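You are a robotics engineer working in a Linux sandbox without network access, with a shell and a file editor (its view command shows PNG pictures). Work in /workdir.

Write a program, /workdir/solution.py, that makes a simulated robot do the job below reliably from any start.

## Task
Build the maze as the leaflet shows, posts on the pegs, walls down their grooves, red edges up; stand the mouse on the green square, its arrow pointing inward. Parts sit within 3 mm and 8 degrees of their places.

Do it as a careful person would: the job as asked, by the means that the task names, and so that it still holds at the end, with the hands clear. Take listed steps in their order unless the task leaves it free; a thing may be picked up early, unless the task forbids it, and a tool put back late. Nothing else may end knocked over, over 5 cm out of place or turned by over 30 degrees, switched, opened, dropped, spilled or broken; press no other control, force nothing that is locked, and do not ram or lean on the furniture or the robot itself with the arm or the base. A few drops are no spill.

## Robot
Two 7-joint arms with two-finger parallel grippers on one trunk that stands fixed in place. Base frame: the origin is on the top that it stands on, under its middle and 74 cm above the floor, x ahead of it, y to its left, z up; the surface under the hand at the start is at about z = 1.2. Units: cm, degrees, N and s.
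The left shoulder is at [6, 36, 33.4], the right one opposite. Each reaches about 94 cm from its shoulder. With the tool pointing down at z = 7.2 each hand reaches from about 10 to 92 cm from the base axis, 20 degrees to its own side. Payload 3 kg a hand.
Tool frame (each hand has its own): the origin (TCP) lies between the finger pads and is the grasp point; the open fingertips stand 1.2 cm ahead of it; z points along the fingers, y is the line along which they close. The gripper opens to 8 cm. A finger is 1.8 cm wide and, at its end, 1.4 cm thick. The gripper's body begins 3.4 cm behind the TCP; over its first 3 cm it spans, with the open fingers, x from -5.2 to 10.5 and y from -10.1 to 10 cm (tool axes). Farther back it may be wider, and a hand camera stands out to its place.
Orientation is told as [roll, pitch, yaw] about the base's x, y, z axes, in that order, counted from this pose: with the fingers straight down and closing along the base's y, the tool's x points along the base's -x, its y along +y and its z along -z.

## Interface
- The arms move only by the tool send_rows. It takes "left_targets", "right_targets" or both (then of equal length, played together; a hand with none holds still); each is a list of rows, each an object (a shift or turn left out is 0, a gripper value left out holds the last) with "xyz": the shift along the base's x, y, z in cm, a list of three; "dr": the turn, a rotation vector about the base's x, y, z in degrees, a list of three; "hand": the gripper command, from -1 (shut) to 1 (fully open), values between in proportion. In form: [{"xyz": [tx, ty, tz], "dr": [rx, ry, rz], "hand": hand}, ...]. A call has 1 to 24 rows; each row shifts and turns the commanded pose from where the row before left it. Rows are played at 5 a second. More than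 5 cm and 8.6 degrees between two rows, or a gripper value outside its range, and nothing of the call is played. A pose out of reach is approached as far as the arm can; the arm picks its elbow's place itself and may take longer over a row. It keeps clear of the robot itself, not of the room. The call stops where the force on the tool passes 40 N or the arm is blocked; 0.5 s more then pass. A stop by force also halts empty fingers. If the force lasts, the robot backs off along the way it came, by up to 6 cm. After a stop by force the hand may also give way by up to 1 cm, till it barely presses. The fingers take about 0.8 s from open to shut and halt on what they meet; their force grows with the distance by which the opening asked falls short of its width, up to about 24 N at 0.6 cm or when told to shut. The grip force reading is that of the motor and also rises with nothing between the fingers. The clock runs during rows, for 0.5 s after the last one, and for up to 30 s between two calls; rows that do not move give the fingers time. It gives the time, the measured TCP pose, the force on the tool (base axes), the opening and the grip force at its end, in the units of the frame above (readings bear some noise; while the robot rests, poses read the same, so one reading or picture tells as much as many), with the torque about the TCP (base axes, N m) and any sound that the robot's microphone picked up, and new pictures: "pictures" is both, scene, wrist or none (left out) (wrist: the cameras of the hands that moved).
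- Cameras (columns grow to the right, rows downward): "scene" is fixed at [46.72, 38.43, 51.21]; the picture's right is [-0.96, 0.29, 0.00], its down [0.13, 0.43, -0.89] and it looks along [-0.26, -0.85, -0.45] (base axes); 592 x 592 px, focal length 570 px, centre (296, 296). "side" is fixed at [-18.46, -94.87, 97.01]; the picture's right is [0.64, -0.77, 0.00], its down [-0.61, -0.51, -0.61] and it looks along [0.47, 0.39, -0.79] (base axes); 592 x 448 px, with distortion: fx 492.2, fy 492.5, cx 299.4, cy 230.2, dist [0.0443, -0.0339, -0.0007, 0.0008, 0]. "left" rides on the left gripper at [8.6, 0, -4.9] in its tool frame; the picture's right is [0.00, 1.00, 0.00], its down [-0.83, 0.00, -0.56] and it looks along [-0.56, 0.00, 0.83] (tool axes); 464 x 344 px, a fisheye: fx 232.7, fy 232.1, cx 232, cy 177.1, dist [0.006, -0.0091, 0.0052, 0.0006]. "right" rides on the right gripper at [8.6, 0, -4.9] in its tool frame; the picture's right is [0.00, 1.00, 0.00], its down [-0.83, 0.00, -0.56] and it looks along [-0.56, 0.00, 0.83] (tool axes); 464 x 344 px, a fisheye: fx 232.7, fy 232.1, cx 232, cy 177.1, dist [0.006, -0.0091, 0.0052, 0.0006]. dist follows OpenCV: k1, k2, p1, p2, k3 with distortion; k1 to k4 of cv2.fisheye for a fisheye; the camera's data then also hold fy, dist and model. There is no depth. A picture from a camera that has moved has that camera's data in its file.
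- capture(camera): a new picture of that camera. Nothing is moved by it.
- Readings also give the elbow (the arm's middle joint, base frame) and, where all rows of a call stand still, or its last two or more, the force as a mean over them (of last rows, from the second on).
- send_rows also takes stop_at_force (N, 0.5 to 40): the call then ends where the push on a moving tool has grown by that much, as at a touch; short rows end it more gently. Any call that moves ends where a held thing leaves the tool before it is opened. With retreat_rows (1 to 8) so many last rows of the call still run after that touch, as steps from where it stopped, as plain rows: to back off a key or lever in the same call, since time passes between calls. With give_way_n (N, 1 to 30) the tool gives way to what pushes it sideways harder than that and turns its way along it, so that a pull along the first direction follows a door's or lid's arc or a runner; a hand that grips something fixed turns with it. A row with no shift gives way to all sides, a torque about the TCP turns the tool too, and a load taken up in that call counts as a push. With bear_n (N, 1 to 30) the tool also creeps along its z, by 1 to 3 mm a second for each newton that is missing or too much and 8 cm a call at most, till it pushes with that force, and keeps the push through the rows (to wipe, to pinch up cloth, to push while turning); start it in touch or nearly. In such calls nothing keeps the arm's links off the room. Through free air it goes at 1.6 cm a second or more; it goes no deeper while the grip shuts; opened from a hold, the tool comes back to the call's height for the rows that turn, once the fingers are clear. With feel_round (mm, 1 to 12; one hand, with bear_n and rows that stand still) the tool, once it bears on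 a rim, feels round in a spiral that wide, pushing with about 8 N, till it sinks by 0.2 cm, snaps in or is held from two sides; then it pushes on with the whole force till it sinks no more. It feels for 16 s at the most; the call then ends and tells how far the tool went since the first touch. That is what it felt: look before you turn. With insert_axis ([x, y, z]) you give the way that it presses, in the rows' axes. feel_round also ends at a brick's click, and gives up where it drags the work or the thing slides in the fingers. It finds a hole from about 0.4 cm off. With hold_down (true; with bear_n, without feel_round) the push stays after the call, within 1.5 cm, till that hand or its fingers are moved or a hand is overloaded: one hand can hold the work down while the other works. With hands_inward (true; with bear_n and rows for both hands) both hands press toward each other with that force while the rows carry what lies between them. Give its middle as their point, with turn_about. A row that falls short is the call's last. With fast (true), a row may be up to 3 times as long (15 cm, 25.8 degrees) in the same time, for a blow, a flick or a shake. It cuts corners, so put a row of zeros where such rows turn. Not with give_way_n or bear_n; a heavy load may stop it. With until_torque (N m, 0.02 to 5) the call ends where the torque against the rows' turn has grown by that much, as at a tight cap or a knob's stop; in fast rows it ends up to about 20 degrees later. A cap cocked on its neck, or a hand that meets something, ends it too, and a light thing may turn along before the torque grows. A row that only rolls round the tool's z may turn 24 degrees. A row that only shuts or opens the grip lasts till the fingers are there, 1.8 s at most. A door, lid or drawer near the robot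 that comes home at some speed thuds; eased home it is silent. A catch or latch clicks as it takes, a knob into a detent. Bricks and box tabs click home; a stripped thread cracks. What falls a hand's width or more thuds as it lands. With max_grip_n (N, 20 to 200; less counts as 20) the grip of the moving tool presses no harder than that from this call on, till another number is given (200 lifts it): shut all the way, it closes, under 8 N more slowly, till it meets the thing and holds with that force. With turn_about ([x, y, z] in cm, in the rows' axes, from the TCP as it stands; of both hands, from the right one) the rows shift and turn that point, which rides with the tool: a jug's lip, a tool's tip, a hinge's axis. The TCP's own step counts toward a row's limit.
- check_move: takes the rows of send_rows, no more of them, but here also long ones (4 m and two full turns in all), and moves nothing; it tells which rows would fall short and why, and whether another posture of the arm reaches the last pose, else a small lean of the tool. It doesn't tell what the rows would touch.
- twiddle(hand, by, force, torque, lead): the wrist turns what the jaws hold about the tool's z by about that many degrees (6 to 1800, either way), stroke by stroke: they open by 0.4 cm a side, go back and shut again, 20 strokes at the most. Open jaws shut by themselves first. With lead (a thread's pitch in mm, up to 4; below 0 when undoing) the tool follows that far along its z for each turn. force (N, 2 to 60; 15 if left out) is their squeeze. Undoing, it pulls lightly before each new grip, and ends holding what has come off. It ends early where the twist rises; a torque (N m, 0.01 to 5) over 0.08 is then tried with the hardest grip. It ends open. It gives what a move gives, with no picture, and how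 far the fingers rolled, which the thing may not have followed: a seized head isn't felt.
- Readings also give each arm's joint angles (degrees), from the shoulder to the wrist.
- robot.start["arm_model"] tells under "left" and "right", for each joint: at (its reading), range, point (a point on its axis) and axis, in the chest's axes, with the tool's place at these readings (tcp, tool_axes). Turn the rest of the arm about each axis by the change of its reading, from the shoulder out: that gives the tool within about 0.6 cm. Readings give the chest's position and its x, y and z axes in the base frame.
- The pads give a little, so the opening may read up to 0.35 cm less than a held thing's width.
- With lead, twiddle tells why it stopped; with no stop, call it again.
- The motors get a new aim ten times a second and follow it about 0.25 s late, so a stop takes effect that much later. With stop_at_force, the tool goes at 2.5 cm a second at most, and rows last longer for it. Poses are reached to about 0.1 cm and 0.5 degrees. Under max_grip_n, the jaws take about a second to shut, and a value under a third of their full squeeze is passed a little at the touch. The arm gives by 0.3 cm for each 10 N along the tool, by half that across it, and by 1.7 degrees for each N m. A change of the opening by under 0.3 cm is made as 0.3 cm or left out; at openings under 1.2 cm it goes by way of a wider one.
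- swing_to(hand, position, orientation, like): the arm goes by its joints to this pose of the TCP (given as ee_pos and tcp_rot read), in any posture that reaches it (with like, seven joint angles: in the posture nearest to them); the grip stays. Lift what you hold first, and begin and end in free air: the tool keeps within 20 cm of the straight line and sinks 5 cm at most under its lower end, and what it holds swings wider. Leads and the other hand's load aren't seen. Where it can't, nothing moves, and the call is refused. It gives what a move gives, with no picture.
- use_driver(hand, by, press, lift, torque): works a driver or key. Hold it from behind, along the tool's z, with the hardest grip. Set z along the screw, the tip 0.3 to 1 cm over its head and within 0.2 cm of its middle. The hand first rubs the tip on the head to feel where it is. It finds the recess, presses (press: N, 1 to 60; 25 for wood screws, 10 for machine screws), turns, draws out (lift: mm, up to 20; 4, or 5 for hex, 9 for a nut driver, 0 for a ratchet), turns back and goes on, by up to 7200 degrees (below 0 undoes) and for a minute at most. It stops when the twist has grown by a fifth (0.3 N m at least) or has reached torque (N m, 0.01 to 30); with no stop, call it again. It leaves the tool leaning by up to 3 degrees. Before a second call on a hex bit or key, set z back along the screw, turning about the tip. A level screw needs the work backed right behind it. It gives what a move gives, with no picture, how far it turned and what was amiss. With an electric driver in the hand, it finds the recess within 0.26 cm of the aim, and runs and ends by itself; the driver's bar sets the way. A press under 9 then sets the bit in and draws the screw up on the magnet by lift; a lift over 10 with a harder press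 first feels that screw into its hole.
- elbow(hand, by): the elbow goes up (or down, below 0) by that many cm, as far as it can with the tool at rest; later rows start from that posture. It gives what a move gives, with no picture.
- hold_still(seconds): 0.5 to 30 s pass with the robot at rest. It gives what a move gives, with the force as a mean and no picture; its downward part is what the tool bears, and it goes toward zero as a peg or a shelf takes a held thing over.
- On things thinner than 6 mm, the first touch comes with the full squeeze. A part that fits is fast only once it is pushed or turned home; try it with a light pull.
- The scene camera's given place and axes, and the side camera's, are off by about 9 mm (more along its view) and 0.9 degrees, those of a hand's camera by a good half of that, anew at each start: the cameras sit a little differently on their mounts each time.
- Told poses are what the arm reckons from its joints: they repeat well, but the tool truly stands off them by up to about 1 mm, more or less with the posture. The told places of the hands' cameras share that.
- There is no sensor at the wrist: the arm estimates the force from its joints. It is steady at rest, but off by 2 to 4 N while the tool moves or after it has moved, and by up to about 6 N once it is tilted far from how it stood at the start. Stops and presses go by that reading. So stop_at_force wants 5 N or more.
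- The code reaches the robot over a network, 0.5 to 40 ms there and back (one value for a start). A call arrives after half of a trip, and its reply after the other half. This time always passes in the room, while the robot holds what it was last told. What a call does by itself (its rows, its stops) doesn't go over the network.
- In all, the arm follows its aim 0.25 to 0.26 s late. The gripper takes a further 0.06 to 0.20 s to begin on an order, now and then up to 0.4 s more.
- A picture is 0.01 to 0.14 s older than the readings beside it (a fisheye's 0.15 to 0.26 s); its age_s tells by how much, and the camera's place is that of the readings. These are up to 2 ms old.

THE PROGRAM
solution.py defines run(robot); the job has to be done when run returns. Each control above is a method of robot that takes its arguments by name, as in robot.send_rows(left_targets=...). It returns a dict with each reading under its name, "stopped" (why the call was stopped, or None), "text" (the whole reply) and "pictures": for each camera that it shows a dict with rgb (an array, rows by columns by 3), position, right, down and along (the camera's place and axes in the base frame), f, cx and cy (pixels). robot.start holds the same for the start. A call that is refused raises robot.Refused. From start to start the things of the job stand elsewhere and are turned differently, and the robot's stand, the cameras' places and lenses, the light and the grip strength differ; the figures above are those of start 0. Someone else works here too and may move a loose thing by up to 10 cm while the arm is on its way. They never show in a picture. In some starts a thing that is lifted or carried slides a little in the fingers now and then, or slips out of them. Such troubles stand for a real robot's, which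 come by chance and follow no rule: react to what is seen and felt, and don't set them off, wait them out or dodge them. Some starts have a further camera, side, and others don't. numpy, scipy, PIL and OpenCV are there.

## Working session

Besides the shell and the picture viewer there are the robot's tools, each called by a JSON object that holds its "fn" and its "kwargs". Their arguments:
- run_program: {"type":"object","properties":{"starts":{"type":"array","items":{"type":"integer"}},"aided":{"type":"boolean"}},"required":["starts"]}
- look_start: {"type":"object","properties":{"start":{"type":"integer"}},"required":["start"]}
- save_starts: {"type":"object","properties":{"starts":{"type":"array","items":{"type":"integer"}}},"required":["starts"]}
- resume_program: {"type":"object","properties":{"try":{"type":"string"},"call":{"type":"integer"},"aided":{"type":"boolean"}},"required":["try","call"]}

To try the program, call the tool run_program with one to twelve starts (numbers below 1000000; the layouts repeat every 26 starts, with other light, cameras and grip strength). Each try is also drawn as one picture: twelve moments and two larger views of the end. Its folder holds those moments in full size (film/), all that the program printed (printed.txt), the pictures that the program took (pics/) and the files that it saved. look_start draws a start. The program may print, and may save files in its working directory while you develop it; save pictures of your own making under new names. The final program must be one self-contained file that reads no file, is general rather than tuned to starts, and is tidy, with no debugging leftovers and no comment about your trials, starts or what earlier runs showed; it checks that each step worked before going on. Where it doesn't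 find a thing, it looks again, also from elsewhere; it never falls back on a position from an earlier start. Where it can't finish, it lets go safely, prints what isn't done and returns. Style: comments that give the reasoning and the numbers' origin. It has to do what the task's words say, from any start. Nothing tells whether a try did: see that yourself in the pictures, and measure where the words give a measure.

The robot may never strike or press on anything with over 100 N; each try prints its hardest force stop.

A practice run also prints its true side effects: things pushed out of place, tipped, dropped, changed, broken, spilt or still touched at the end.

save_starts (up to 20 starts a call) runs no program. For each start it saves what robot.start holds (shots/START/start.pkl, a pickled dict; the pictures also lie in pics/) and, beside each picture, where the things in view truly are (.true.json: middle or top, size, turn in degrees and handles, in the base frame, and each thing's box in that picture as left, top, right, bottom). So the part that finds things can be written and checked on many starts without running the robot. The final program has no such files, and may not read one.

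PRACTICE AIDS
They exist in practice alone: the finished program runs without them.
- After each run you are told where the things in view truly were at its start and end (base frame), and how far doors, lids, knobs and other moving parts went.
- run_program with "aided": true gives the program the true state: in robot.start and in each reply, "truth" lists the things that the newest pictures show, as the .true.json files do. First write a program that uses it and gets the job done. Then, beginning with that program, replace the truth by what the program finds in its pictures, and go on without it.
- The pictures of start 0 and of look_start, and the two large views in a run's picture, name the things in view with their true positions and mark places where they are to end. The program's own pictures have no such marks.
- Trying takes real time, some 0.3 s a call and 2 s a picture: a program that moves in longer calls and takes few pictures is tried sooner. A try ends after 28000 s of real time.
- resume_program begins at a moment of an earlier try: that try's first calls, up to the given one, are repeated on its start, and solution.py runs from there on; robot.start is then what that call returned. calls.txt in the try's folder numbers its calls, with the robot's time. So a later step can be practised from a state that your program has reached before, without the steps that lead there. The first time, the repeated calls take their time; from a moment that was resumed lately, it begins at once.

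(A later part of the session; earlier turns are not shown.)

{"fn": "run_program", "kwargs": {"starts": [1001,1004,1007,1014,1015,1017,1018,1021,1023,1026,1029,1039]}}

```text
start 1001: the program ran to its end; ended at 812 s after 556 calls; force stops 0; side effects: none; picture: runs/040_start1001/film.png
truly, at the start (base frame, cm): maze post middle [56.8, -46.6, 1.8], turned -58.0 degrees; maze post middle [8.8, 7.2, 1.8], turned 137.0 degrees; maze post middle [37.4, -42.2, 1.8], turned 49.0 degrees; maze post middle [38.2, 6.9, 1.8], turned -7.0 degrees; maze post middle [47.9, -45.4, 1.8], turned -101.0 degrees; maze post middle [21.2, 7.4, 1.8], turned -118.0 degrees; maze wall middle [47.0, 12.5, 1.8], turned 40.0 degrees; maze wall middle [28.4, -56.3, 1.8], turned 140.0 degrees; maze wall middle [10.6, 14.1, 1.8], turned 164.0 degrees; maze wall middle [12.7, -65.0, 1.8], turned -171.0 degrees; maze wall middle [41.4, 24.3, 1.8], turned -53.0 degrees; maze wall middle [9.0, -50.5, 1.8], turned 162.0 degrees; maze wall middle [33.9, 15.5, 1.8], turned -88.0 degrees; maze wall middle [50.6, -56.7, 1.8], turned 136.0 degrees; maze wall middle [26.3, 11.9, 1.8], turned 79.0 degrees; robot mouse middle [36.5, -66.1, 1.1], turned 175.0 degrees
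truly, at the end (base frame, cm): maze post middle [41.2, -18.6, 3.0], turned 3.0 degrees; maze post middle [41.2, -9.0, 3.0], turned -180.0 degrees; maze post middle [31.6, -9.0, 3.0], turned 90.0 degrees; maze post middle [31.6, -28.2, 3.0], turned -90.0 degrees; maze post middle [41.2, -28.2, 3.0], turned -94.0 degrees; maze post middle [31.6, -18.6, 3.0], turned -180.0 degrees; maze wall middle [41.3, -23.3, 3.0], turned 90.0 degrees; maze wall middle [36.5, -9.0, 3.0], turned 180.0 degrees; maze wall middle [22.0, -33.0, 3.0], turned -90.0 degrees; maze wall middle [22.1, -23.4, 3.0], turned -90.0 degrees; maze wall middle [36.4, -18.6, 3.0], turned 0.0 degrees; maze wall middle [22.0, -13.7, 3.0], turned -90.0 degrees; maze wall middle [46.1, -28.3, 3.0], turned -180.0 degrees; maze wall middle [26.9, -9.0, 3.0], turned 0.0 degrees; maze wall middle [31.6, -33.0, 3.0], turned -90.0 degrees; robot mouse middle [26.8, -4.1, 2.3], turned -90.0 degrees

start 1004: the program ran to its end; ended at 743 s after 528 calls; force stops 0; side effects: none; picture: runs/040_start1004/film.png
truly, at the start (base frame, cm): maze post middle [12.3, -3.7, 1.8], turned -129.0 degrees; maze post middle [38.9, 41.8, 1.8], turned 137.0 degrees; maze post middle [56.1, -25.2, 1.8], turned -89.0 degrees; maze post middle [39.1, 25.6, 1.8], turned 106.0 degrees; maze post middle [51.6, -45.5, 1.8], turned 178.0 degrees; maze post middle [24.2, 28.1, 1.8], turned -168.0 degrees; maze wall middle [47.4, 42.9, 1.8], turned 131.0 degrees; maze wall middle [20.6, -19.8, 1.8], turned -173.0 degrees; maze wall middle [14.1, 18.9, 1.8], turned -97.0 degrees; maze wall middle [26.0, -43.9, 1.8], turned 65.0 degrees; maze wall middle [16.8, 35.0, 1.8], turned -98.0 degrees; maze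 wall middle [21.5, -29.4, 1.8], turned -50.0 degrees; maze wall middle [46.2, 23.8, 1.8], turned 158.0 degrees; maze wall middle [40.7, -28.4, 1.8], turned -68.0 degrees; maze wall middle [6.5, 15.3, 1.8], turned 12.0 degrees; robot mouse middle [34.2, -28.7, 1.1], turned 8.0 degrees
truly, at the end (base frame, cm): maze post middle [41.2, 1.4, 3.0], turned 90.0 degrees; maze post middle [41.2, -8.2, 3.0], turned -90.0 degrees; maze post middle [41.2, 11.0, 3.0], turned 0.0 degrees; maze post middle [31.6, 11.0, 3.0], turned 180.0 degrees; maze post middle [31.6, -8.2, 3.0], turned -90.0 degrees; maze post middle [31.6, 1.4, 3.0], turned -90.0 degrees; maze wall middle [26.8, 11.0, 3.0], turned 0.0 degrees; maze wall middle [31.7, -13.0, 3.0], turned -90.0 degrees; maze wall middle [36.3, 1.5, 3.0], turned 0.0 degrees; maze wall middle [36.5, 11.0, 3.0], turned 0.0 degrees; maze wall middle [22.0, -3.3, 3.0], turned 90.0 degrees; maze wall middle [22.0, -12.9, 3.0], turned 90.0 degrees; maze wall middle [46.0, -8.2, 3.0], turned 180.0 degrees; maze wall middle [41.2, -3.4, 3.0], turned 90.0 degrees; maze wall middle [22.0, 6.2, 3.0], turned -90.0 degrees; robot mouse middle [26.7, 15.8, 2.3], turned -90.0 degrees

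start 1007: the program ran to its end; ended at 761 s after 540 calls; force stops 0; side effects: none; picture: runs/040_start1007/film.png
truly, at the start (base frame, cm): maze post middle [18.3, -61.5, 1.8], turned 24.0 degrees; maze post middle [21.1, -4.4, 1.8], turned 58.0 degrees; maze post middle [36.3, -76.4, 1.8], turned 12.0 degrees; maze post middle [10.5, -15.2, 1.8], turned 46.0 degrees; maze post middle [24.4, -73.4, 1.8], turned -80.0 degrees; maze post middle [17.5, -13.1, 1.8], turned 71.0 degrees; maze wall middle [26.0, 17.2, 1.8], turned 130.0 degrees; maze wall middle [18.8, -31.9, 1.8], turned -109.0 degrees; maze wall middle [29.9, -0.6, 1.8], turned -124.0 degrees; maze wall middle [49.3, -60.0, 1.8], turned -95.0 degrees; maze wall middle [4.0, 6.9, 1.8], turned -178.0 degrees; maze wall middle [34.0, -63.6, 1.8], turned 35.0 degrees; maze wall middle [51.3, -1.1, 1.8], turned 51.0 degrees; maze wall middle [20.6, -68.0, 1.8], turned -5.0 degrees; maze wall middle [41.4, 5.2, 1.8], turned 34.0 degrees; robot mouse middle [12.5, -59.1, 1.1], turned 3.0 degrees
truly, at the end (base frame, cm): maze post middle [41.2, -38.2, 3.0], turned 90.0 degrees; maze post middle [31.6, -28.6, 3.0], turned -1.0 degrees; maze post middle [31.6, -19.0, 3.0], turned -90.0 degrees; maze post middle [41.2, -19.0, 3.0], turned 0.0 degrees; maze post middle [31.6, -38.2, 3.0], turned -90.0 degrees; maze post middle [41.2, -28.6, 3.0], turned 0.0 degrees; maze wall middle [46.1, -38.2, 3.0], turned 0.0 degrees; maze wall middle [22.0, -43.0, 3.0], turned -90.0 degrees; maze wall middle [41.2, -33.4, 3.0], turned -90.0 degrees; maze wall middle [26.9, -19.0, 3.0], turned 0.0 degrees; maze wall middle [22.0, -23.8, 3.0], turned -90.0 degrees; maze wall middle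 [36.5, -19.0, 3.0], turned -180.0 degrees; maze wall middle [31.6, -43.0, 3.0], turned -90.0 degrees; maze wall middle [22.0, -33.4, 3.0], turned 90.0 degrees; maze wall middle [36.5, -28.7, 3.0], turned 0.0 degrees; robot mouse middle [26.8, -14.1, 2.3], turned -90.0 degrees

start 1014: the program ran to its end; ended at 707 s after 490 calls; force stops 0; side effects: none; picture: runs/040_start1014/film.png
truly, at the start (base frame, cm): maze post middle [51.6, -80.0, 1.8], turned -19.0 degrees; maze post middle [30.4, -25.6, 1.8], turned -57.0 degrees; maze post middle [20.8, -73.6, 1.8], turned 103.0 degrees; maze post middle [54.2, -19.0, 1.8], turned 35.0 degrees; maze post middle [46.2, -94.4, 1.8], turned 18.0 degrees; maze post middle [50.4, -22.0, 1.8], turned 39.0 degrees; maze wall middle [6.1, -19.0, 1.8], turned 135.0 degrees; maze wall middle [48.0, -73.2, 1.8], turned 56.0 degrees; maze wall middle [17.7, -8.3, 1.8], turned -4.0 degrees; maze wall middle [13.3, -65.3, 1.8], turned 90.0 degrees; maze wall middle [17.5, -24.5, 1.8], turned 141.0 degrees; maze wall middle [18.6, -88.2, 1.8], turned -62.0 degrees; maze wall middle [30.4, -7.7, 1.8], turned -13.0 degrees; maze wall middle [31.6, -79.3, 1.8], turned -105.0 degrees; maze wall middle [34.8, -14.9, 1.8], turned 140.0 degrees; robot mouse middle [7.3, -73.3, 1.1], turned -149.0 degrees
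truly, at the end (base frame, cm): maze post middle [31.6, -39.0, 3.0], turned 90.0 degrees; maze post middle [41.2, -58.2, 3.0], turned -90.0 degrees; maze post middle [41.2, -48.6, 3.0], turned -1.0 degrees; maze post middle [31.6, -58.2, 3.0], turned -1.0 degrees; maze post middle [31.6, -48.6, 3.0], turned 0.0 degrees; maze post middle [41.2, -39.0, 3.0], turned 180.0 degrees; maze wall middle [22.0, -53.4, 3.0], turned -90.0 degrees; maze wall middle [41.2, -53.3, 3.0], turned 90.0 degrees; maze wall middle [22.0, -43.8, 3.0], turned -90.0 degrees; maze wall middle [31.6, -63.0, 3.0], turned 90.0 degrees; maze wall middle [22.0, -63.1, 3.0], turned -90.0 degrees; maze wall middle [36.3, -48.6, 3.0], turned 0.0 degrees; maze wall middle [26.8, -39.0, 3.0], turned 0.0 degrees; maze wall middle [45.9, -58.2, 3.0], turned 180.0 degrees; maze wall middle [36.4, -39.0, 3.0], turned 180.0 degrees; robot mouse middle [26.8, -34.2, 2.3], turned -90.0 degrees

start 1015: the program ran to its end; ended at 603 s after 461 calls; force stops 0; side effects: none; picture: runs/040_start1015/film.png
truly, at the start (base frame, cm): maze post middle [44.6, -68.7, 1.8], turned 136.0 degrees; maze post middle [27.7, 9.9, 1.8], turned 32.0 degrees; maze post middle [62.3, -66.6, 1.8], turned 107.0 degrees; maze post middle [31.4, 5.4, 1.8], turned 47.0 degrees; maze post middle [19.5, -80.8, 1.8], turned -136.0 degrees; maze post middle [26.7, -13.8, 1.8], turned -78.0 degrees; maze wall middle [35.0, -14.5, 1.8], turned -41.0 degrees; maze wall middle [11.0, -57.7, 1.8], turned -72.0 degrees; maze wall middle [47.1, -11.3, 1.8], turned 12.0 degrees; maze wall middle [29.9, -74.5, 1.8], turned 122.0 degrees; maze wall middle [51.4, -5.0, 1.8], turned -11.0 degrees; maze wall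 middle [14.3, -80.9, 1.8], turned 78.0 degrees; maze wall middle [26.0, -7.1, 1.8], turned 63.0 degrees; maze wall middle [40.4, -73.6, 1.8], turned 86.0 degrees; maze wall middle [40.6, 1.4, 1.8], turned -150.0 degrees; robot mouse middle [40.2, -87.8, 1.1], turned -97.0 degrees
truly, at the end (base frame, cm): maze post middle [31.6, -38.6, 3.0], turned 180.0 degrees; maze post middle [41.2, -38.6, 3.0], turned 90.0 degrees; maze post middle [41.2, -48.2, 3.0], turned -177.0 degrees; maze post middle [31.6, -29.0, 3.0], turned 3.0 degrees; maze post middle [31.6, -48.2, 3.0], turned -90.0 degrees; maze post middle [41.2, -29.0, 3.0], turned -90.0 degrees; maze wall middle [22.0, -43.4, 3.0], turned 90.0 degrees; maze wall middle [22.1, -53.0, 3.0], turned -90.0 degrees; maze wall middle [31.6, -53.0, 3.0], turned -90.0 degrees; maze wall middle [26.9, -29.1, 3.0], turned 180.0 degrees; maze wall middle [36.4, -38.7, 3.0], turned 0.0 degrees; maze wall middle [36.5, -28.9, 3.0], turned -180.0 degrees; maze wall middle [22.0, -33.8, 3.0], turned 90.0 degrees; maze wall middle [46.1, -48.2, 3.0], turned 180.0 degrees; maze wall middle [41.2, -43.3, 3.0], turned -90.0 degrees; robot mouse middle [26.7, -24.1, 2.3], turned -90.0 degrees

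start 1017: the program ran to its end; ended at 637 s after 487 calls; force stops 0; side effects: none; picture: runs/040_start1017/film.png
truly, at the start (base frame, cm): maze post middle [41.2, -63.4, 1.8], turned -50.0 degrees; maze post middle [24.4, -12.2, 1.8], turned -148.0 degrees; maze post middle [39.3, -68.0, 1.8], turned 151.0 degrees; maze post middle [15.4, -2.8, 1.8], turned 150.0 degrees; maze post middle [18.8, -60.3, 1.8], turned -123.0 degrees; maze post middle [35.0, 5.9, 1.8], turned -99.0 degrees; maze wall middle [64.6, -8.7, 1.8], turned 9.0 degrees; maze wall middle [39.0, -77.2, 1.8], turned -3.0 degrees; maze wall middle [49.6, 2.2, 1.8], turned 49.0 degrees; maze wall middle [13.1, -73.1, 1.8], turned 48.0 degrees; maze wall middle [57.9, -17.7, 1.8], turned 27.0 degrees; maze wall middle [53.0, -72.4, 1.8], turned -102.0 degrees; maze wall middle [17.2, -20.8, 1.8], turned -122.0 degrees; maze wall middle [32.3, -86.3, 1.8], turned 27.0 degrees; maze wall middle [25.3, 0.9, 1.8], turned 28.0 degrees; robot mouse middle [21.3, -66.8, 1.1], turned -81.0 degrees
truly, at the end (base frame, cm): maze post middle [31.6, -48.2, 3.0], turned 0.0 degrees; maze post middle [41.2, -38.6, 3.0], turned -180.0 degrees; maze post middle [31.6, -29.0, 3.0], turned -180.0 degrees; maze post middle [41.2, -48.2, 3.0], turned -90.0 degrees; maze post middle [41.2, -29.0, 3.0], turned 0.0 degrees; maze post middle [31.6, -38.6, 3.0], turned 180.0 degrees; maze wall middle [41.2, -43.4, 3.0], turned -90.0 degrees; maze wall middle [46.1, -48.2, 3.0], turned 0.0 degrees; maze wall middle [36.5, -38.6, 3.0], turned 0.0 degrees; maze wall middle [36.4, -29.0, 3.0], turned -180.0 degrees; maze wall middle [22.0, -53.0, 3.0], turned -90.0 degrees; maze wall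 middle [26.8, -29.0, 3.0], turned 0.0 degrees; maze wall middle [22.0, -43.4, 3.0], turned 90.0 degrees; maze wall middle [22.0, -33.8, 3.0], turned 90.0 degrees; maze wall middle [31.7, -53.0, 3.0], turned -90.0 degrees; robot mouse middle [26.8, -24.2, 2.3], turned -90.0 degrees

start 1018: the program ran to its end; ended at 643 s after 501 calls; force stops 0; side effects: none; picture: runs/040_start1018/film.png
truly, at the start (base frame, cm): maze post middle [26.9, -58.7, 1.8], turned -43.0 degrees; maze post middle [24.6, 12.3, 1.8], turned 84.0 degrees; maze post middle [36.3, -62.6, 1.8], turned 163.0 degrees; maze post middle [15.7, 24.4, 1.8], turned 121.0 degrees; maze post middle [29.5, -54.2, 1.8], turned -23.0 degrees; maze post middle [21.1, 22.9, 1.8], turned -140.0 degrees; maze wall middle [16.7, -11.8, 1.8], turned -177.0 degrees; maze wall middle [41.0, -45.6, 1.8], turned -167.0 degrees; maze wall middle [38.3, 9.9, 1.8], turned -151.0 degrees; maze wall middle [43.4, -55.7, 1.8], turned -121.0 degrees; maze wall middle [34.5, 22.0, 1.8], turned -142.0 degrees; maze wall middle [26.5, -50.5, 1.8], turned -173.0 degrees; maze wall middle [47.1, 18.4, 1.8], turned -87.0 degrees; maze wall middle [48.8, -66.2, 1.8], turned -170.0 degrees; maze wall middle [14.7, 1.8, 1.8], turned -85.0 degrees; robot mouse middle [57.9, -44.5, 1.1], turned 101.0 degrees
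truly, at the end (base frame, cm): maze post middle [31.6, -9.0, 3.0], turned 0.0 degrees; maze post middle [31.6, -28.2, 3.0], turned -4.0 degrees; maze post middle [41.2, -28.2, 3.0], turned 0.0 degrees; maze post middle [41.2, -9.0, 3.0], turned 180.0 degrees; maze post middle [41.2, -18.6, 3.0], turned 0.0 degrees; maze post middle [31.6, -18.6, 3.0], turned -91.0 degrees; maze wall middle [31.6, -33.0, 3.0], turned 91.0 degrees; maze wall middle [36.4, -9.0, 3.0], turned 180.0 degrees; maze wall middle [46.0, -28.2, 3.0], turned 0.0 degrees; maze wall middle [26.8, -9.0, 3.0], turned 180.0 degrees; maze wall middle [41.2, -23.3, 3.0], turned -90.0 degrees; maze wall middle [22.0, -33.0, 3.0], turned -90.0 degrees; maze wall middle [36.4, -18.6, 3.0], turned -180.0 degrees; maze wall middle [22.0, -23.3, 3.0], turned -90.0 degrees; maze wall middle [22.0, -13.8, 3.0], turned 90.0 degrees; robot mouse middle [26.8, -4.2, 2.3], turned -90.0 degrees

start 1021: the program ran to its end; ended at 681 s after 514 calls; force stops 0; side effects: none; picture: runs/040_start1021/film.png
truly, at the start (base frame, cm): maze post middle [15.4, -74.5, 1.8], turned 95.0 degrees; maze post middle [9.5, -19.2, 1.8], turned 163.0 degrees; maze post middle [15.9, -50.4, 1.8], turned -67.0 degrees; maze post middle [11.7, -6.3, 1.8], turned 96.0 degrees; maze post middle [53.1, -64.6, 1.8], turned 69.0 degrees; maze post middle [56.3, 6.4, 1.8], turned 13.0 degrees; maze wall middle [31.4, 1.7, 1.8], turned -2.0 degrees; maze wall middle [16.1, -67.8, 1.8], turned -70.0 degrees; maze wall middle [14.6, 15.8, 1.8], turned 136.0 degrees; maze wall middle [22.0, -62.2, 1.8], turned -77.0 degrees; maze wall middle [51.4, 0.7, 1.8], turned -98.0 degrees; maze wall middle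 [40.2, -74.3, 1.8], turned 61.0 degrees; maze wall middle [44.2, 7.6, 1.8], turned 69.0 degrees; maze wall middle [32.7, -53.0, 1.8], turned -28.0 degrees; maze wall middle [39.8, -2.1, 1.8], turned -13.0 degrees; robot mouse middle [53.3, -57.5, 1.1], turned -120.0 degrees
truly, at the end (base frame, cm): maze post middle [31.6, -19.0, 3.0], turned 180.0 degrees; maze post middle [41.2, -28.6, 3.0], turned 90.0 degrees; maze post middle [41.2, -19.0, 3.0], turned 0.0 degrees; maze post middle [41.2, -38.2, 3.0], turned 94.0 degrees; maze post middle [31.6, -28.6, 3.0], turned 90.0 degrees; maze post middle [31.6, -38.2, 3.0], turned -90.0 degrees; maze wall middle [31.6, -43.0, 3.0], turned -90.0 degrees; maze wall middle [22.1, -33.4, 3.0], turned 90.0 degrees; maze wall middle [36.5, -19.0, 3.0], turned 0.0 degrees; maze wall middle [22.0, -23.8, 3.0], turned 90.0 degrees; maze wall middle [41.2, -33.4, 3.0], turned 90.0 degrees; maze wall middle [46.1, -38.2, 3.0], turned 180.0 degrees; maze wall middle [36.5, -28.6, 3.0], turned 0.0 degrees; maze wall middle [22.0, -43.0, 3.0], turned -90.0 degrees; maze wall middle [26.8, -19.0, 3.0], turned 0.0 degrees; robot mouse middle [26.8, -14.2, 2.3], turned -90.0 degrees

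start 1023: the program ran to its end; ended at 739 s after 549 calls; force stops 0; side effects: none; picture: runs/040_start1023/film.png
truly, at the start (base frame, cm): maze post middle [32.3, -38.1, 1.8], turned 38.0 degrees; maze post middle [32.5, 30.9, 1.8], turned 31.0 degrees; maze post middle [34.9, -32.3, 1.8], turned -77.0 degrees; maze post middle [34.2, 42.7, 1.8], turned -129.0 degrees; maze post middle [29.9, -27.4, 1.8], turned 157.0 degrees; maze post middle [14.9, 20.7, 1.8], turned -174.0 degrees; maze wall middle [39.9, 49.3, 1.8], turned -54.0 degrees; maze wall middle [37.7, -26.8, 1.8], turned -172.0 degrees; maze wall middle [21.1, 41.5, 1.8], turned 172.0 degrees; maze wall middle [32.1, -21.6, 1.8], turned 167.0 degrees; maze wall middle [40.1, 36.5, 1.8], turned -166.0 degrees; maze wall middle [50.8, -39.7, 1.8], turned 82.0 degrees; maze wall middle [64.4, 28.3, 1.8], turned 69.0 degrees; maze wall middle [36.6, -43.6, 1.8], turned -95.0 degrees; maze wall middle [32.1, 26.0, 1.8], turned 172.0 degrees; robot mouse middle [12.3, -18.3, 1.1], turned 88.0 degrees
truly, at the end (base frame, cm): maze post middle [41.2, 11.0, 3.0], turned -5.0 degrees; maze post middle [31.6, 11.0, 3.0], turned 95.0 degrees; maze post middle [31.6, 1.4, 3.0], turned 0.0 degrees; maze post middle [41.2, -8.2, 3.0], turned 0.0 degrees; maze post middle [41.2, 1.4, 3.0], turned -90.0 degrees; maze post middle [31.6, -8.2, 3.0], turned -90.0 degrees; maze wall middle [22.0, -13.0, 3.0], turned 90.0 degrees; maze wall middle [46.0, -8.2, 3.0], turned 0.0 degrees; maze wall middle [21.9, 6.2, 3.0], turned 90.0 degrees; maze wall middle [36.4, 11.1, 3.0], turned -180.0 degrees; maze wall middle [31.6, -12.9, 3.0], turned 90.0 degrees; maze wall middle [36.4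, 1.4, 3.0], turned 0.0 degrees; maze wall middle [22.0, -3.4, 3.0], turned 90.0 degrees; maze wall middle [26.8, 11.0, 3.0], turned 0.0 degrees; maze wall middle [41.2, -3.3, 3.0], turned 90.0 degrees; robot mouse middle [26.8, 15.9, 2.3], turned -90.0 degrees

start 1026: the program ran to its end; ended at 909 s after 654 calls; force stops 0; side effects: none; picture: runs/040_start1026/film.png
truly, at the start (base frame, cm): maze post middle [22.5, -52.2, 1.8], turned -88.0 degrees; maze post middle [16.6, -6.0, 1.8], turned 12.0 degrees; maze post middle [41.7, -61.9, 1.8], turned 117.0 degrees; maze post middle [34.7, 2.8, 1.8], turned -9.0 degrees; maze post middle [43.8, -55.6, 1.8], turned -111.0 degrees; maze post middle [24.8, 8.6, 1.8], turned 149.0 degrees; maze wall middle [9.1, 11.9, 1.8], turned -130.0 degrees; maze wall middle [58.5, -54.1, 1.8], turned 31.0 degrees; maze wall middle [12.7, 1.2, 1.8], turned 130.0 degrees; maze wall middle [15.7, -54.0, 1.8], turned -15.0 degrees; maze wall middle [27.1, -0.1, 1.8], turned -105.0 degrees; maze wall middle [14.9, -63.0, 1.8], turned 63.0 degrees; maze wall middle [53.0, 2.6, 1.8], turned 20.0 degrees; maze wall middle [51.8, -66.9, 1.8], turned 21.0 degrees; maze wall middle [48.5, -2.6, 1.8], turned -175.0 degrees; robot mouse middle [28.9, -68.9, 1.1], turned -5.0 degrees
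truly, at the end (base frame, cm): maze post middle [41.2, -19.0, 3.0], turned 0.0 degrees; maze post middle [41.2, -38.2, 3.0], turned -90.0 degrees; maze post middle [31.6, -28.6, 3.0], turned 180.0 degrees; maze post middle [41.2, -28.6, 3.0], turned -89.0 degrees; maze post middle [31.6, -19.0, 3.0], turned -89.0 degrees; maze post middle [31.6, -38.2, 3.0], turned 90.0 degrees; maze wall middle [46.0, -38.2, 3.0], turned 0.0 degrees; maze wall middle [26.8, -19.0, 3.0], turned -180.0 degrees; maze wall middle [22.0, -33.4, 3.0], turned -90.0 degrees; maze wall middle [36.3, -18.9, 3.0], turned 0.0 degrees; maze wall middle [41.2, -33.4, 3.0], turned 90.0 degrees; maze wall middle [31.6, -43.0, 3.0], turned 90.0 degrees; maze wall middle [22.0, -23.8, 3.0], turned 90.0 degrees; maze wall middle [36.4, -28.6, 3.0], turned 0.0 degrees; maze wall middle [22.0, -43.0, 3.0], turned -90.0 degrees; robot mouse middle [26.8, -14.2, 2.3], turned -90.0 degrees

start 1029: the program ran to its end; ended at 766 s after 577 calls; force stops 0; side effects: none; picture: runs/040_start1029/film.png
truly, at the start (base frame, cm): maze post middle [27.2, -52.6, 1.8], turned 139.0 degrees; maze post middle [58.0, 0.4, 1.8], turned -37.0 degrees; maze post middle [21.1, -57.3, 1.8], turned 23.0 degrees; maze post middle [39.9, 11.9, 1.8], turned -61.0 degrees; maze post middle [36.2, -52.0, 1.8], turned 134.0 degrees; maze post middle [28.8, 16.2, 1.8], turned 97.0 degrees; maze wall middle [8.8, -11.7, 1.8], turned -39.0 degrees; maze wall middle [58.0, -57.3, 1.8], turned 85.0 degrees; maze wall middle [23.4, 3.6, 1.8], turned 106.0 degrees; maze wall middle [50.2, -70.1, 1.8], turned -149.0 degrees; maze wall middle [44.6, 1.2, 1.8], turned -81.0 degrees; maze wall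 middle [11.4, -62.9, 1.8], turned 117.0 degrees; maze wall middle [59.3, 8.7, 1.8], turned 155.0 degrees; maze wall middle [30.7, -58.5, 1.8], turned -2.0 degrees; maze wall middle [31.5, 2.8, 1.8], turned -4.0 degrees; robot mouse middle [21.1, -79.3, 1.1], turned 93.0 degrees
truly, at the end (base frame, cm): maze post middle [41.2, -19.0, 3.0], turned 179.0 degrees; maze post middle [41.2, -38.2, 3.0], turned 89.0 degrees; maze post middle [41.2, -28.6, 3.0], turned 90.0 degrees; maze post middle [31.6, -38.2, 3.0], turned -90.0 degrees; maze post middle [31.6, -19.0, 3.0], turned -179.0 degrees; maze post middle [31.6, -28.6, 3.0], turned 0.0 degrees; maze wall middle [22.0, -42.9, 3.0], turned -90.0 degrees; maze wall middle [36.5, -18.9, 3.0], turned -180.0 degrees; maze wall middle [22.0, -23.8, 3.0], turned 90.0 degrees; maze wall middle [41.2, -33.4, 3.0], turned 90.0 degrees; maze wall middle [46.1, -38.3, 3.0], turned -180.0 degrees; maze wall middle [22.0, -33.5, 3.0], turned 90.0 degrees; maze wall middle [36.5, -28.5, 3.0], turned -180.0 degrees; maze wall middle [26.9, -19.0, 3.0], turned 0.0 degrees; maze wall middle [31.6, -43.0, 3.0], turned -90.0 degrees; robot mouse middle [26.8, -14.1, 2.3], turned -90.0 degrees

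start 1039: the program ran to its end; ended at 660 s after 509 calls; force stops 0; side effects: none; picture: runs/040_start1039/film.png
truly, at the start (base frame, cm): maze post middle [35.3, -43.4, 1.8], turned -152.0 degrees; maze post middle [21.4, 6.4, 1.8], turned 20.0 degrees; maze post middle [26.9, -46.4, 1.8], turned 114.0 degrees; maze post middle [17.6, 20.4, 1.8], turned 102.0 degrees; maze post middle [25.4, -58.0, 1.8], turned 175.0 degrees; maze post middle [31.1, 25.2, 1.8], turned 137.0 degrees; maze wall middle [38.3, 14.1, 1.8], turned 10.0 degrees; maze wall middle [42.0, -44.9, 1.8], turned 91.0 degrees; maze wall middle [29.1, 15.7, 1.8], turned 89.0 degrees; maze wall middle [49.9, -48.9, 1.8], turned 5.0 degrees; maze wall middle [38.2, 24.5, 1.8], turned 58.0 degrees; maze wall middle [20.2, -42.9, 1.8], turned -160.0 degrees; maze wall middle [53.9, 13.3, 1.8], turned -107.0 degrees; maze wall middle [18.3, -25.9, 1.8], turned 115.0 degrees; maze wall middle [7.3, 13.2, 1.8], turned -124.0 degrees; robot mouse middle [34.4, -55.2, 1.1], turned 0.0 degrees
truly, at the end (base frame, cm): maze post middle [31.6, -9.0, 3.0], turned -90.0 degrees; maze post middle [41.2, -28.2, 3.0], turned -5.0 degrees; maze post middle [41.2, -9.0, 3.0], turned 179.0 degrees; maze post middle [31.6, -18.6, 3.0], turned 175.0 degrees; maze post middle [41.2, -18.6, 3.0], turned -178.0 degrees; maze post middle [31.6, -28.2, 3.0], turned -179.0 degrees; maze wall middle [46.1, -28.3, 3.0], turned 0.0 degrees; maze wall middle [26.9, -8.9, 3.0], turned -180.0 degrees; maze wall middle [31.7, -33.0, 3.0], turned 90.0 degrees; maze wall middle [22.0, -33.0, 3.0], turned -90.0 degrees; maze wall middle [36.4, -18.7, 3.0], turned 0.0 degrees; maze wall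 middle [22.0, -13.7, 3.0], turned -90.0 degrees; maze wall middle [41.3, -23.4, 3.0], turned -90.0 degrees; maze wall middle [22.0, -23.4, 3.0], turned 90.0 degrees; maze wall middle [36.4, -8.9, 3.0], turned 0.0 degrees; robot mouse middle [26.8, -4.2, 2.3], turned -90.0 degrees
```

```bash
cd /workdir && cat dev/rev.sh && bash dev/rev.sh 040 2>&1 | head -120
```

```text
#!/bin/bash
grep -E "FAULT|LOSS|# gone|NO PLAN|# fallen|SLID|Traceback|DRAG|PUSH|was blocked|STOP.*(40|blocked)" runs/$1*/log.txt | sed "s/runs\/$1_start//; s/\/log.txt//; s/array//g" | cut -c1-160
grep -h "result ('mouse" runs/$1*/log.txt | sed 's/.*\[/[/' | cut -c1-20 | tr '\n' ' '; echo
for d in runs/$1*; do echo -n "${d##*start}:$(grep -c '# search' $d/log.txt) "; done; echo
1001:  # LOSS a post slipped out of the fingers [21.  22.1  7.5 -1.4 -1.5 93.5]
1001:  # fallen post [22.12 23.51  0.8 ] [-0. -1. -0.] area 5.1 shares [0.4, 0.42, 0.54, 0.56]
1004:  # held [-0.12  0.16 -1.29  0.12 -1.81 -0.12] 0.15 0.76 SLID
1004:  # PLAN ('wall', (2, 0), (3, 0)) left wall [16.8 35.   1.8] ('PUSH', ([ 1.7, 12.6,  0. ]), ([ 16.9,  27.6,   3.4,  -9.5,  60.6, -15. ])) 5.55 relay
1004:  # gone wall [16.9 35.   1.8]
1007:  # PLAN ('wall', (2, 0), (3, 0)) left wall [ 18.7 -31.8   1.8] ('DRAG', ([-0.6, 12. ,  0. ]), ([ 19.5, -29.9,   5.1,  -1.1,  40. ,   2.9])) 6.56 relay
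1007:  # gone wall [ 18.7 -31.8   1.8]
1007:  # LOSS a wall slipped out of the fingers [ 6.7  7.   4.5 -0.2 -0.   1.6]
1007:  # held [-0.05  0.17 -0.09  4.08 -0.16  0.04] 0.42 0.67 SLID
1014:  # FAULT the wall does not show in the fingers as it should
1014:  # held [-0.07 -0.02 -1.7  -0.17  0.09  0.08] 0.14 0.86 SLID
1018:  # held [ 0.08  0.03 -1.29  0.02  0.23  0.05] 0.21 0.98 SLID
1018:  # held [-0.07  0.01 -1.69 -0.09 -1.9   0.14] 0.18 0.82 SLID
1023:  # held [ 0.25  0.09  0.1  -0.08 -7.39 -0.03] 0.53 0.75 SLID
1023:  # held [ 0.41  0.01  0.14  0.   -8.3   0.  ] 0.55 0.85 SLID
1023:  # FAULT the wall does not go in
1023:  # LOSS a wall slipped out of the fingers [  44.5  -30.5    5.8    0.5    0.2 -179.7]
1023:  # held [ 0.27  0.08  0.2  -0.02 -4.31 -0.01] 0.68 0.97 SLID
1026:  # LOSS a post slipped out of the fingers [ 51.8 -10.2  16.6   2.6 -19.7  42.7]
1026:  # gone wall [53.   2.7  1.8]
1026:  # gone wall [48.4 -2.5  1.8]
1026:  # fallen wall [47.87 -0.49  0.46] [-0.01  1.   -0.07] area 23.6 shares [0.66, 0.58, 0.32, 0.32]
1026:  # fallen wall [52.43  4.3   0.51] [ 0.   -1.   -0.06] area 24.3 shares [0.46, 0.51, 0.64, 0.58]
1026:  # LOSS a wall slipped out of the fingers [31.2 11.5  4.5 -0.  -0.1  0.2]
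1026:  # held [ 0.07  0.1  -0.38 -0.01 -1.8  -0.08] 0.81 1.0 SLID
1026:  # LOSS a mouse slipped out of the fingers [ 47.6 -57.6  13.9 -11.4  27.9 163.5]
1029:  # LOSS a wall slipped out of the fingers [ 35.2   2.4  12.3  10.5 -13.9  70.1]
1029:  # fallen wall [36.23  6.3   0.5 ] [-0. -1. -0.] area 24.7 shares [0.43, 0.48, 0.62, 0.66]
1029:  # held [ 0.39  0.54 -0.41  0.01 -0.   -8.61] 0.06 0.65 SLID
1029:  # held [-0.49 -0.26  0.28  0.01  1.96 -0.17] 0.71 0.91 SLID
1039:  # LOSS a wall slipped out of the fingers [ 52.  -36.2   9.8  -5.2  -2.8  48.9]
[-0.07  0.05 -0.     [-0.07  0.01  0.   - [ 0.    0.02 -0.     [-0.   -0.01 -0.     [-0.06  0.07 -0.   - [-0.04 -0.08  0.     [-0.   -0.06  0.     [-0.06 -0.02 -0.     [ 0.01  0.08 -0.   - [-0.03 -0.01  0.     [ 0.03  0.07 -0.     [-0.   -0.03  0.     
1001:4 1004:7 1007:6 1014:3 1015:3 1017:4 1018:3 1021:4 1023:7 1026:9 1029:5 1039:5 
```

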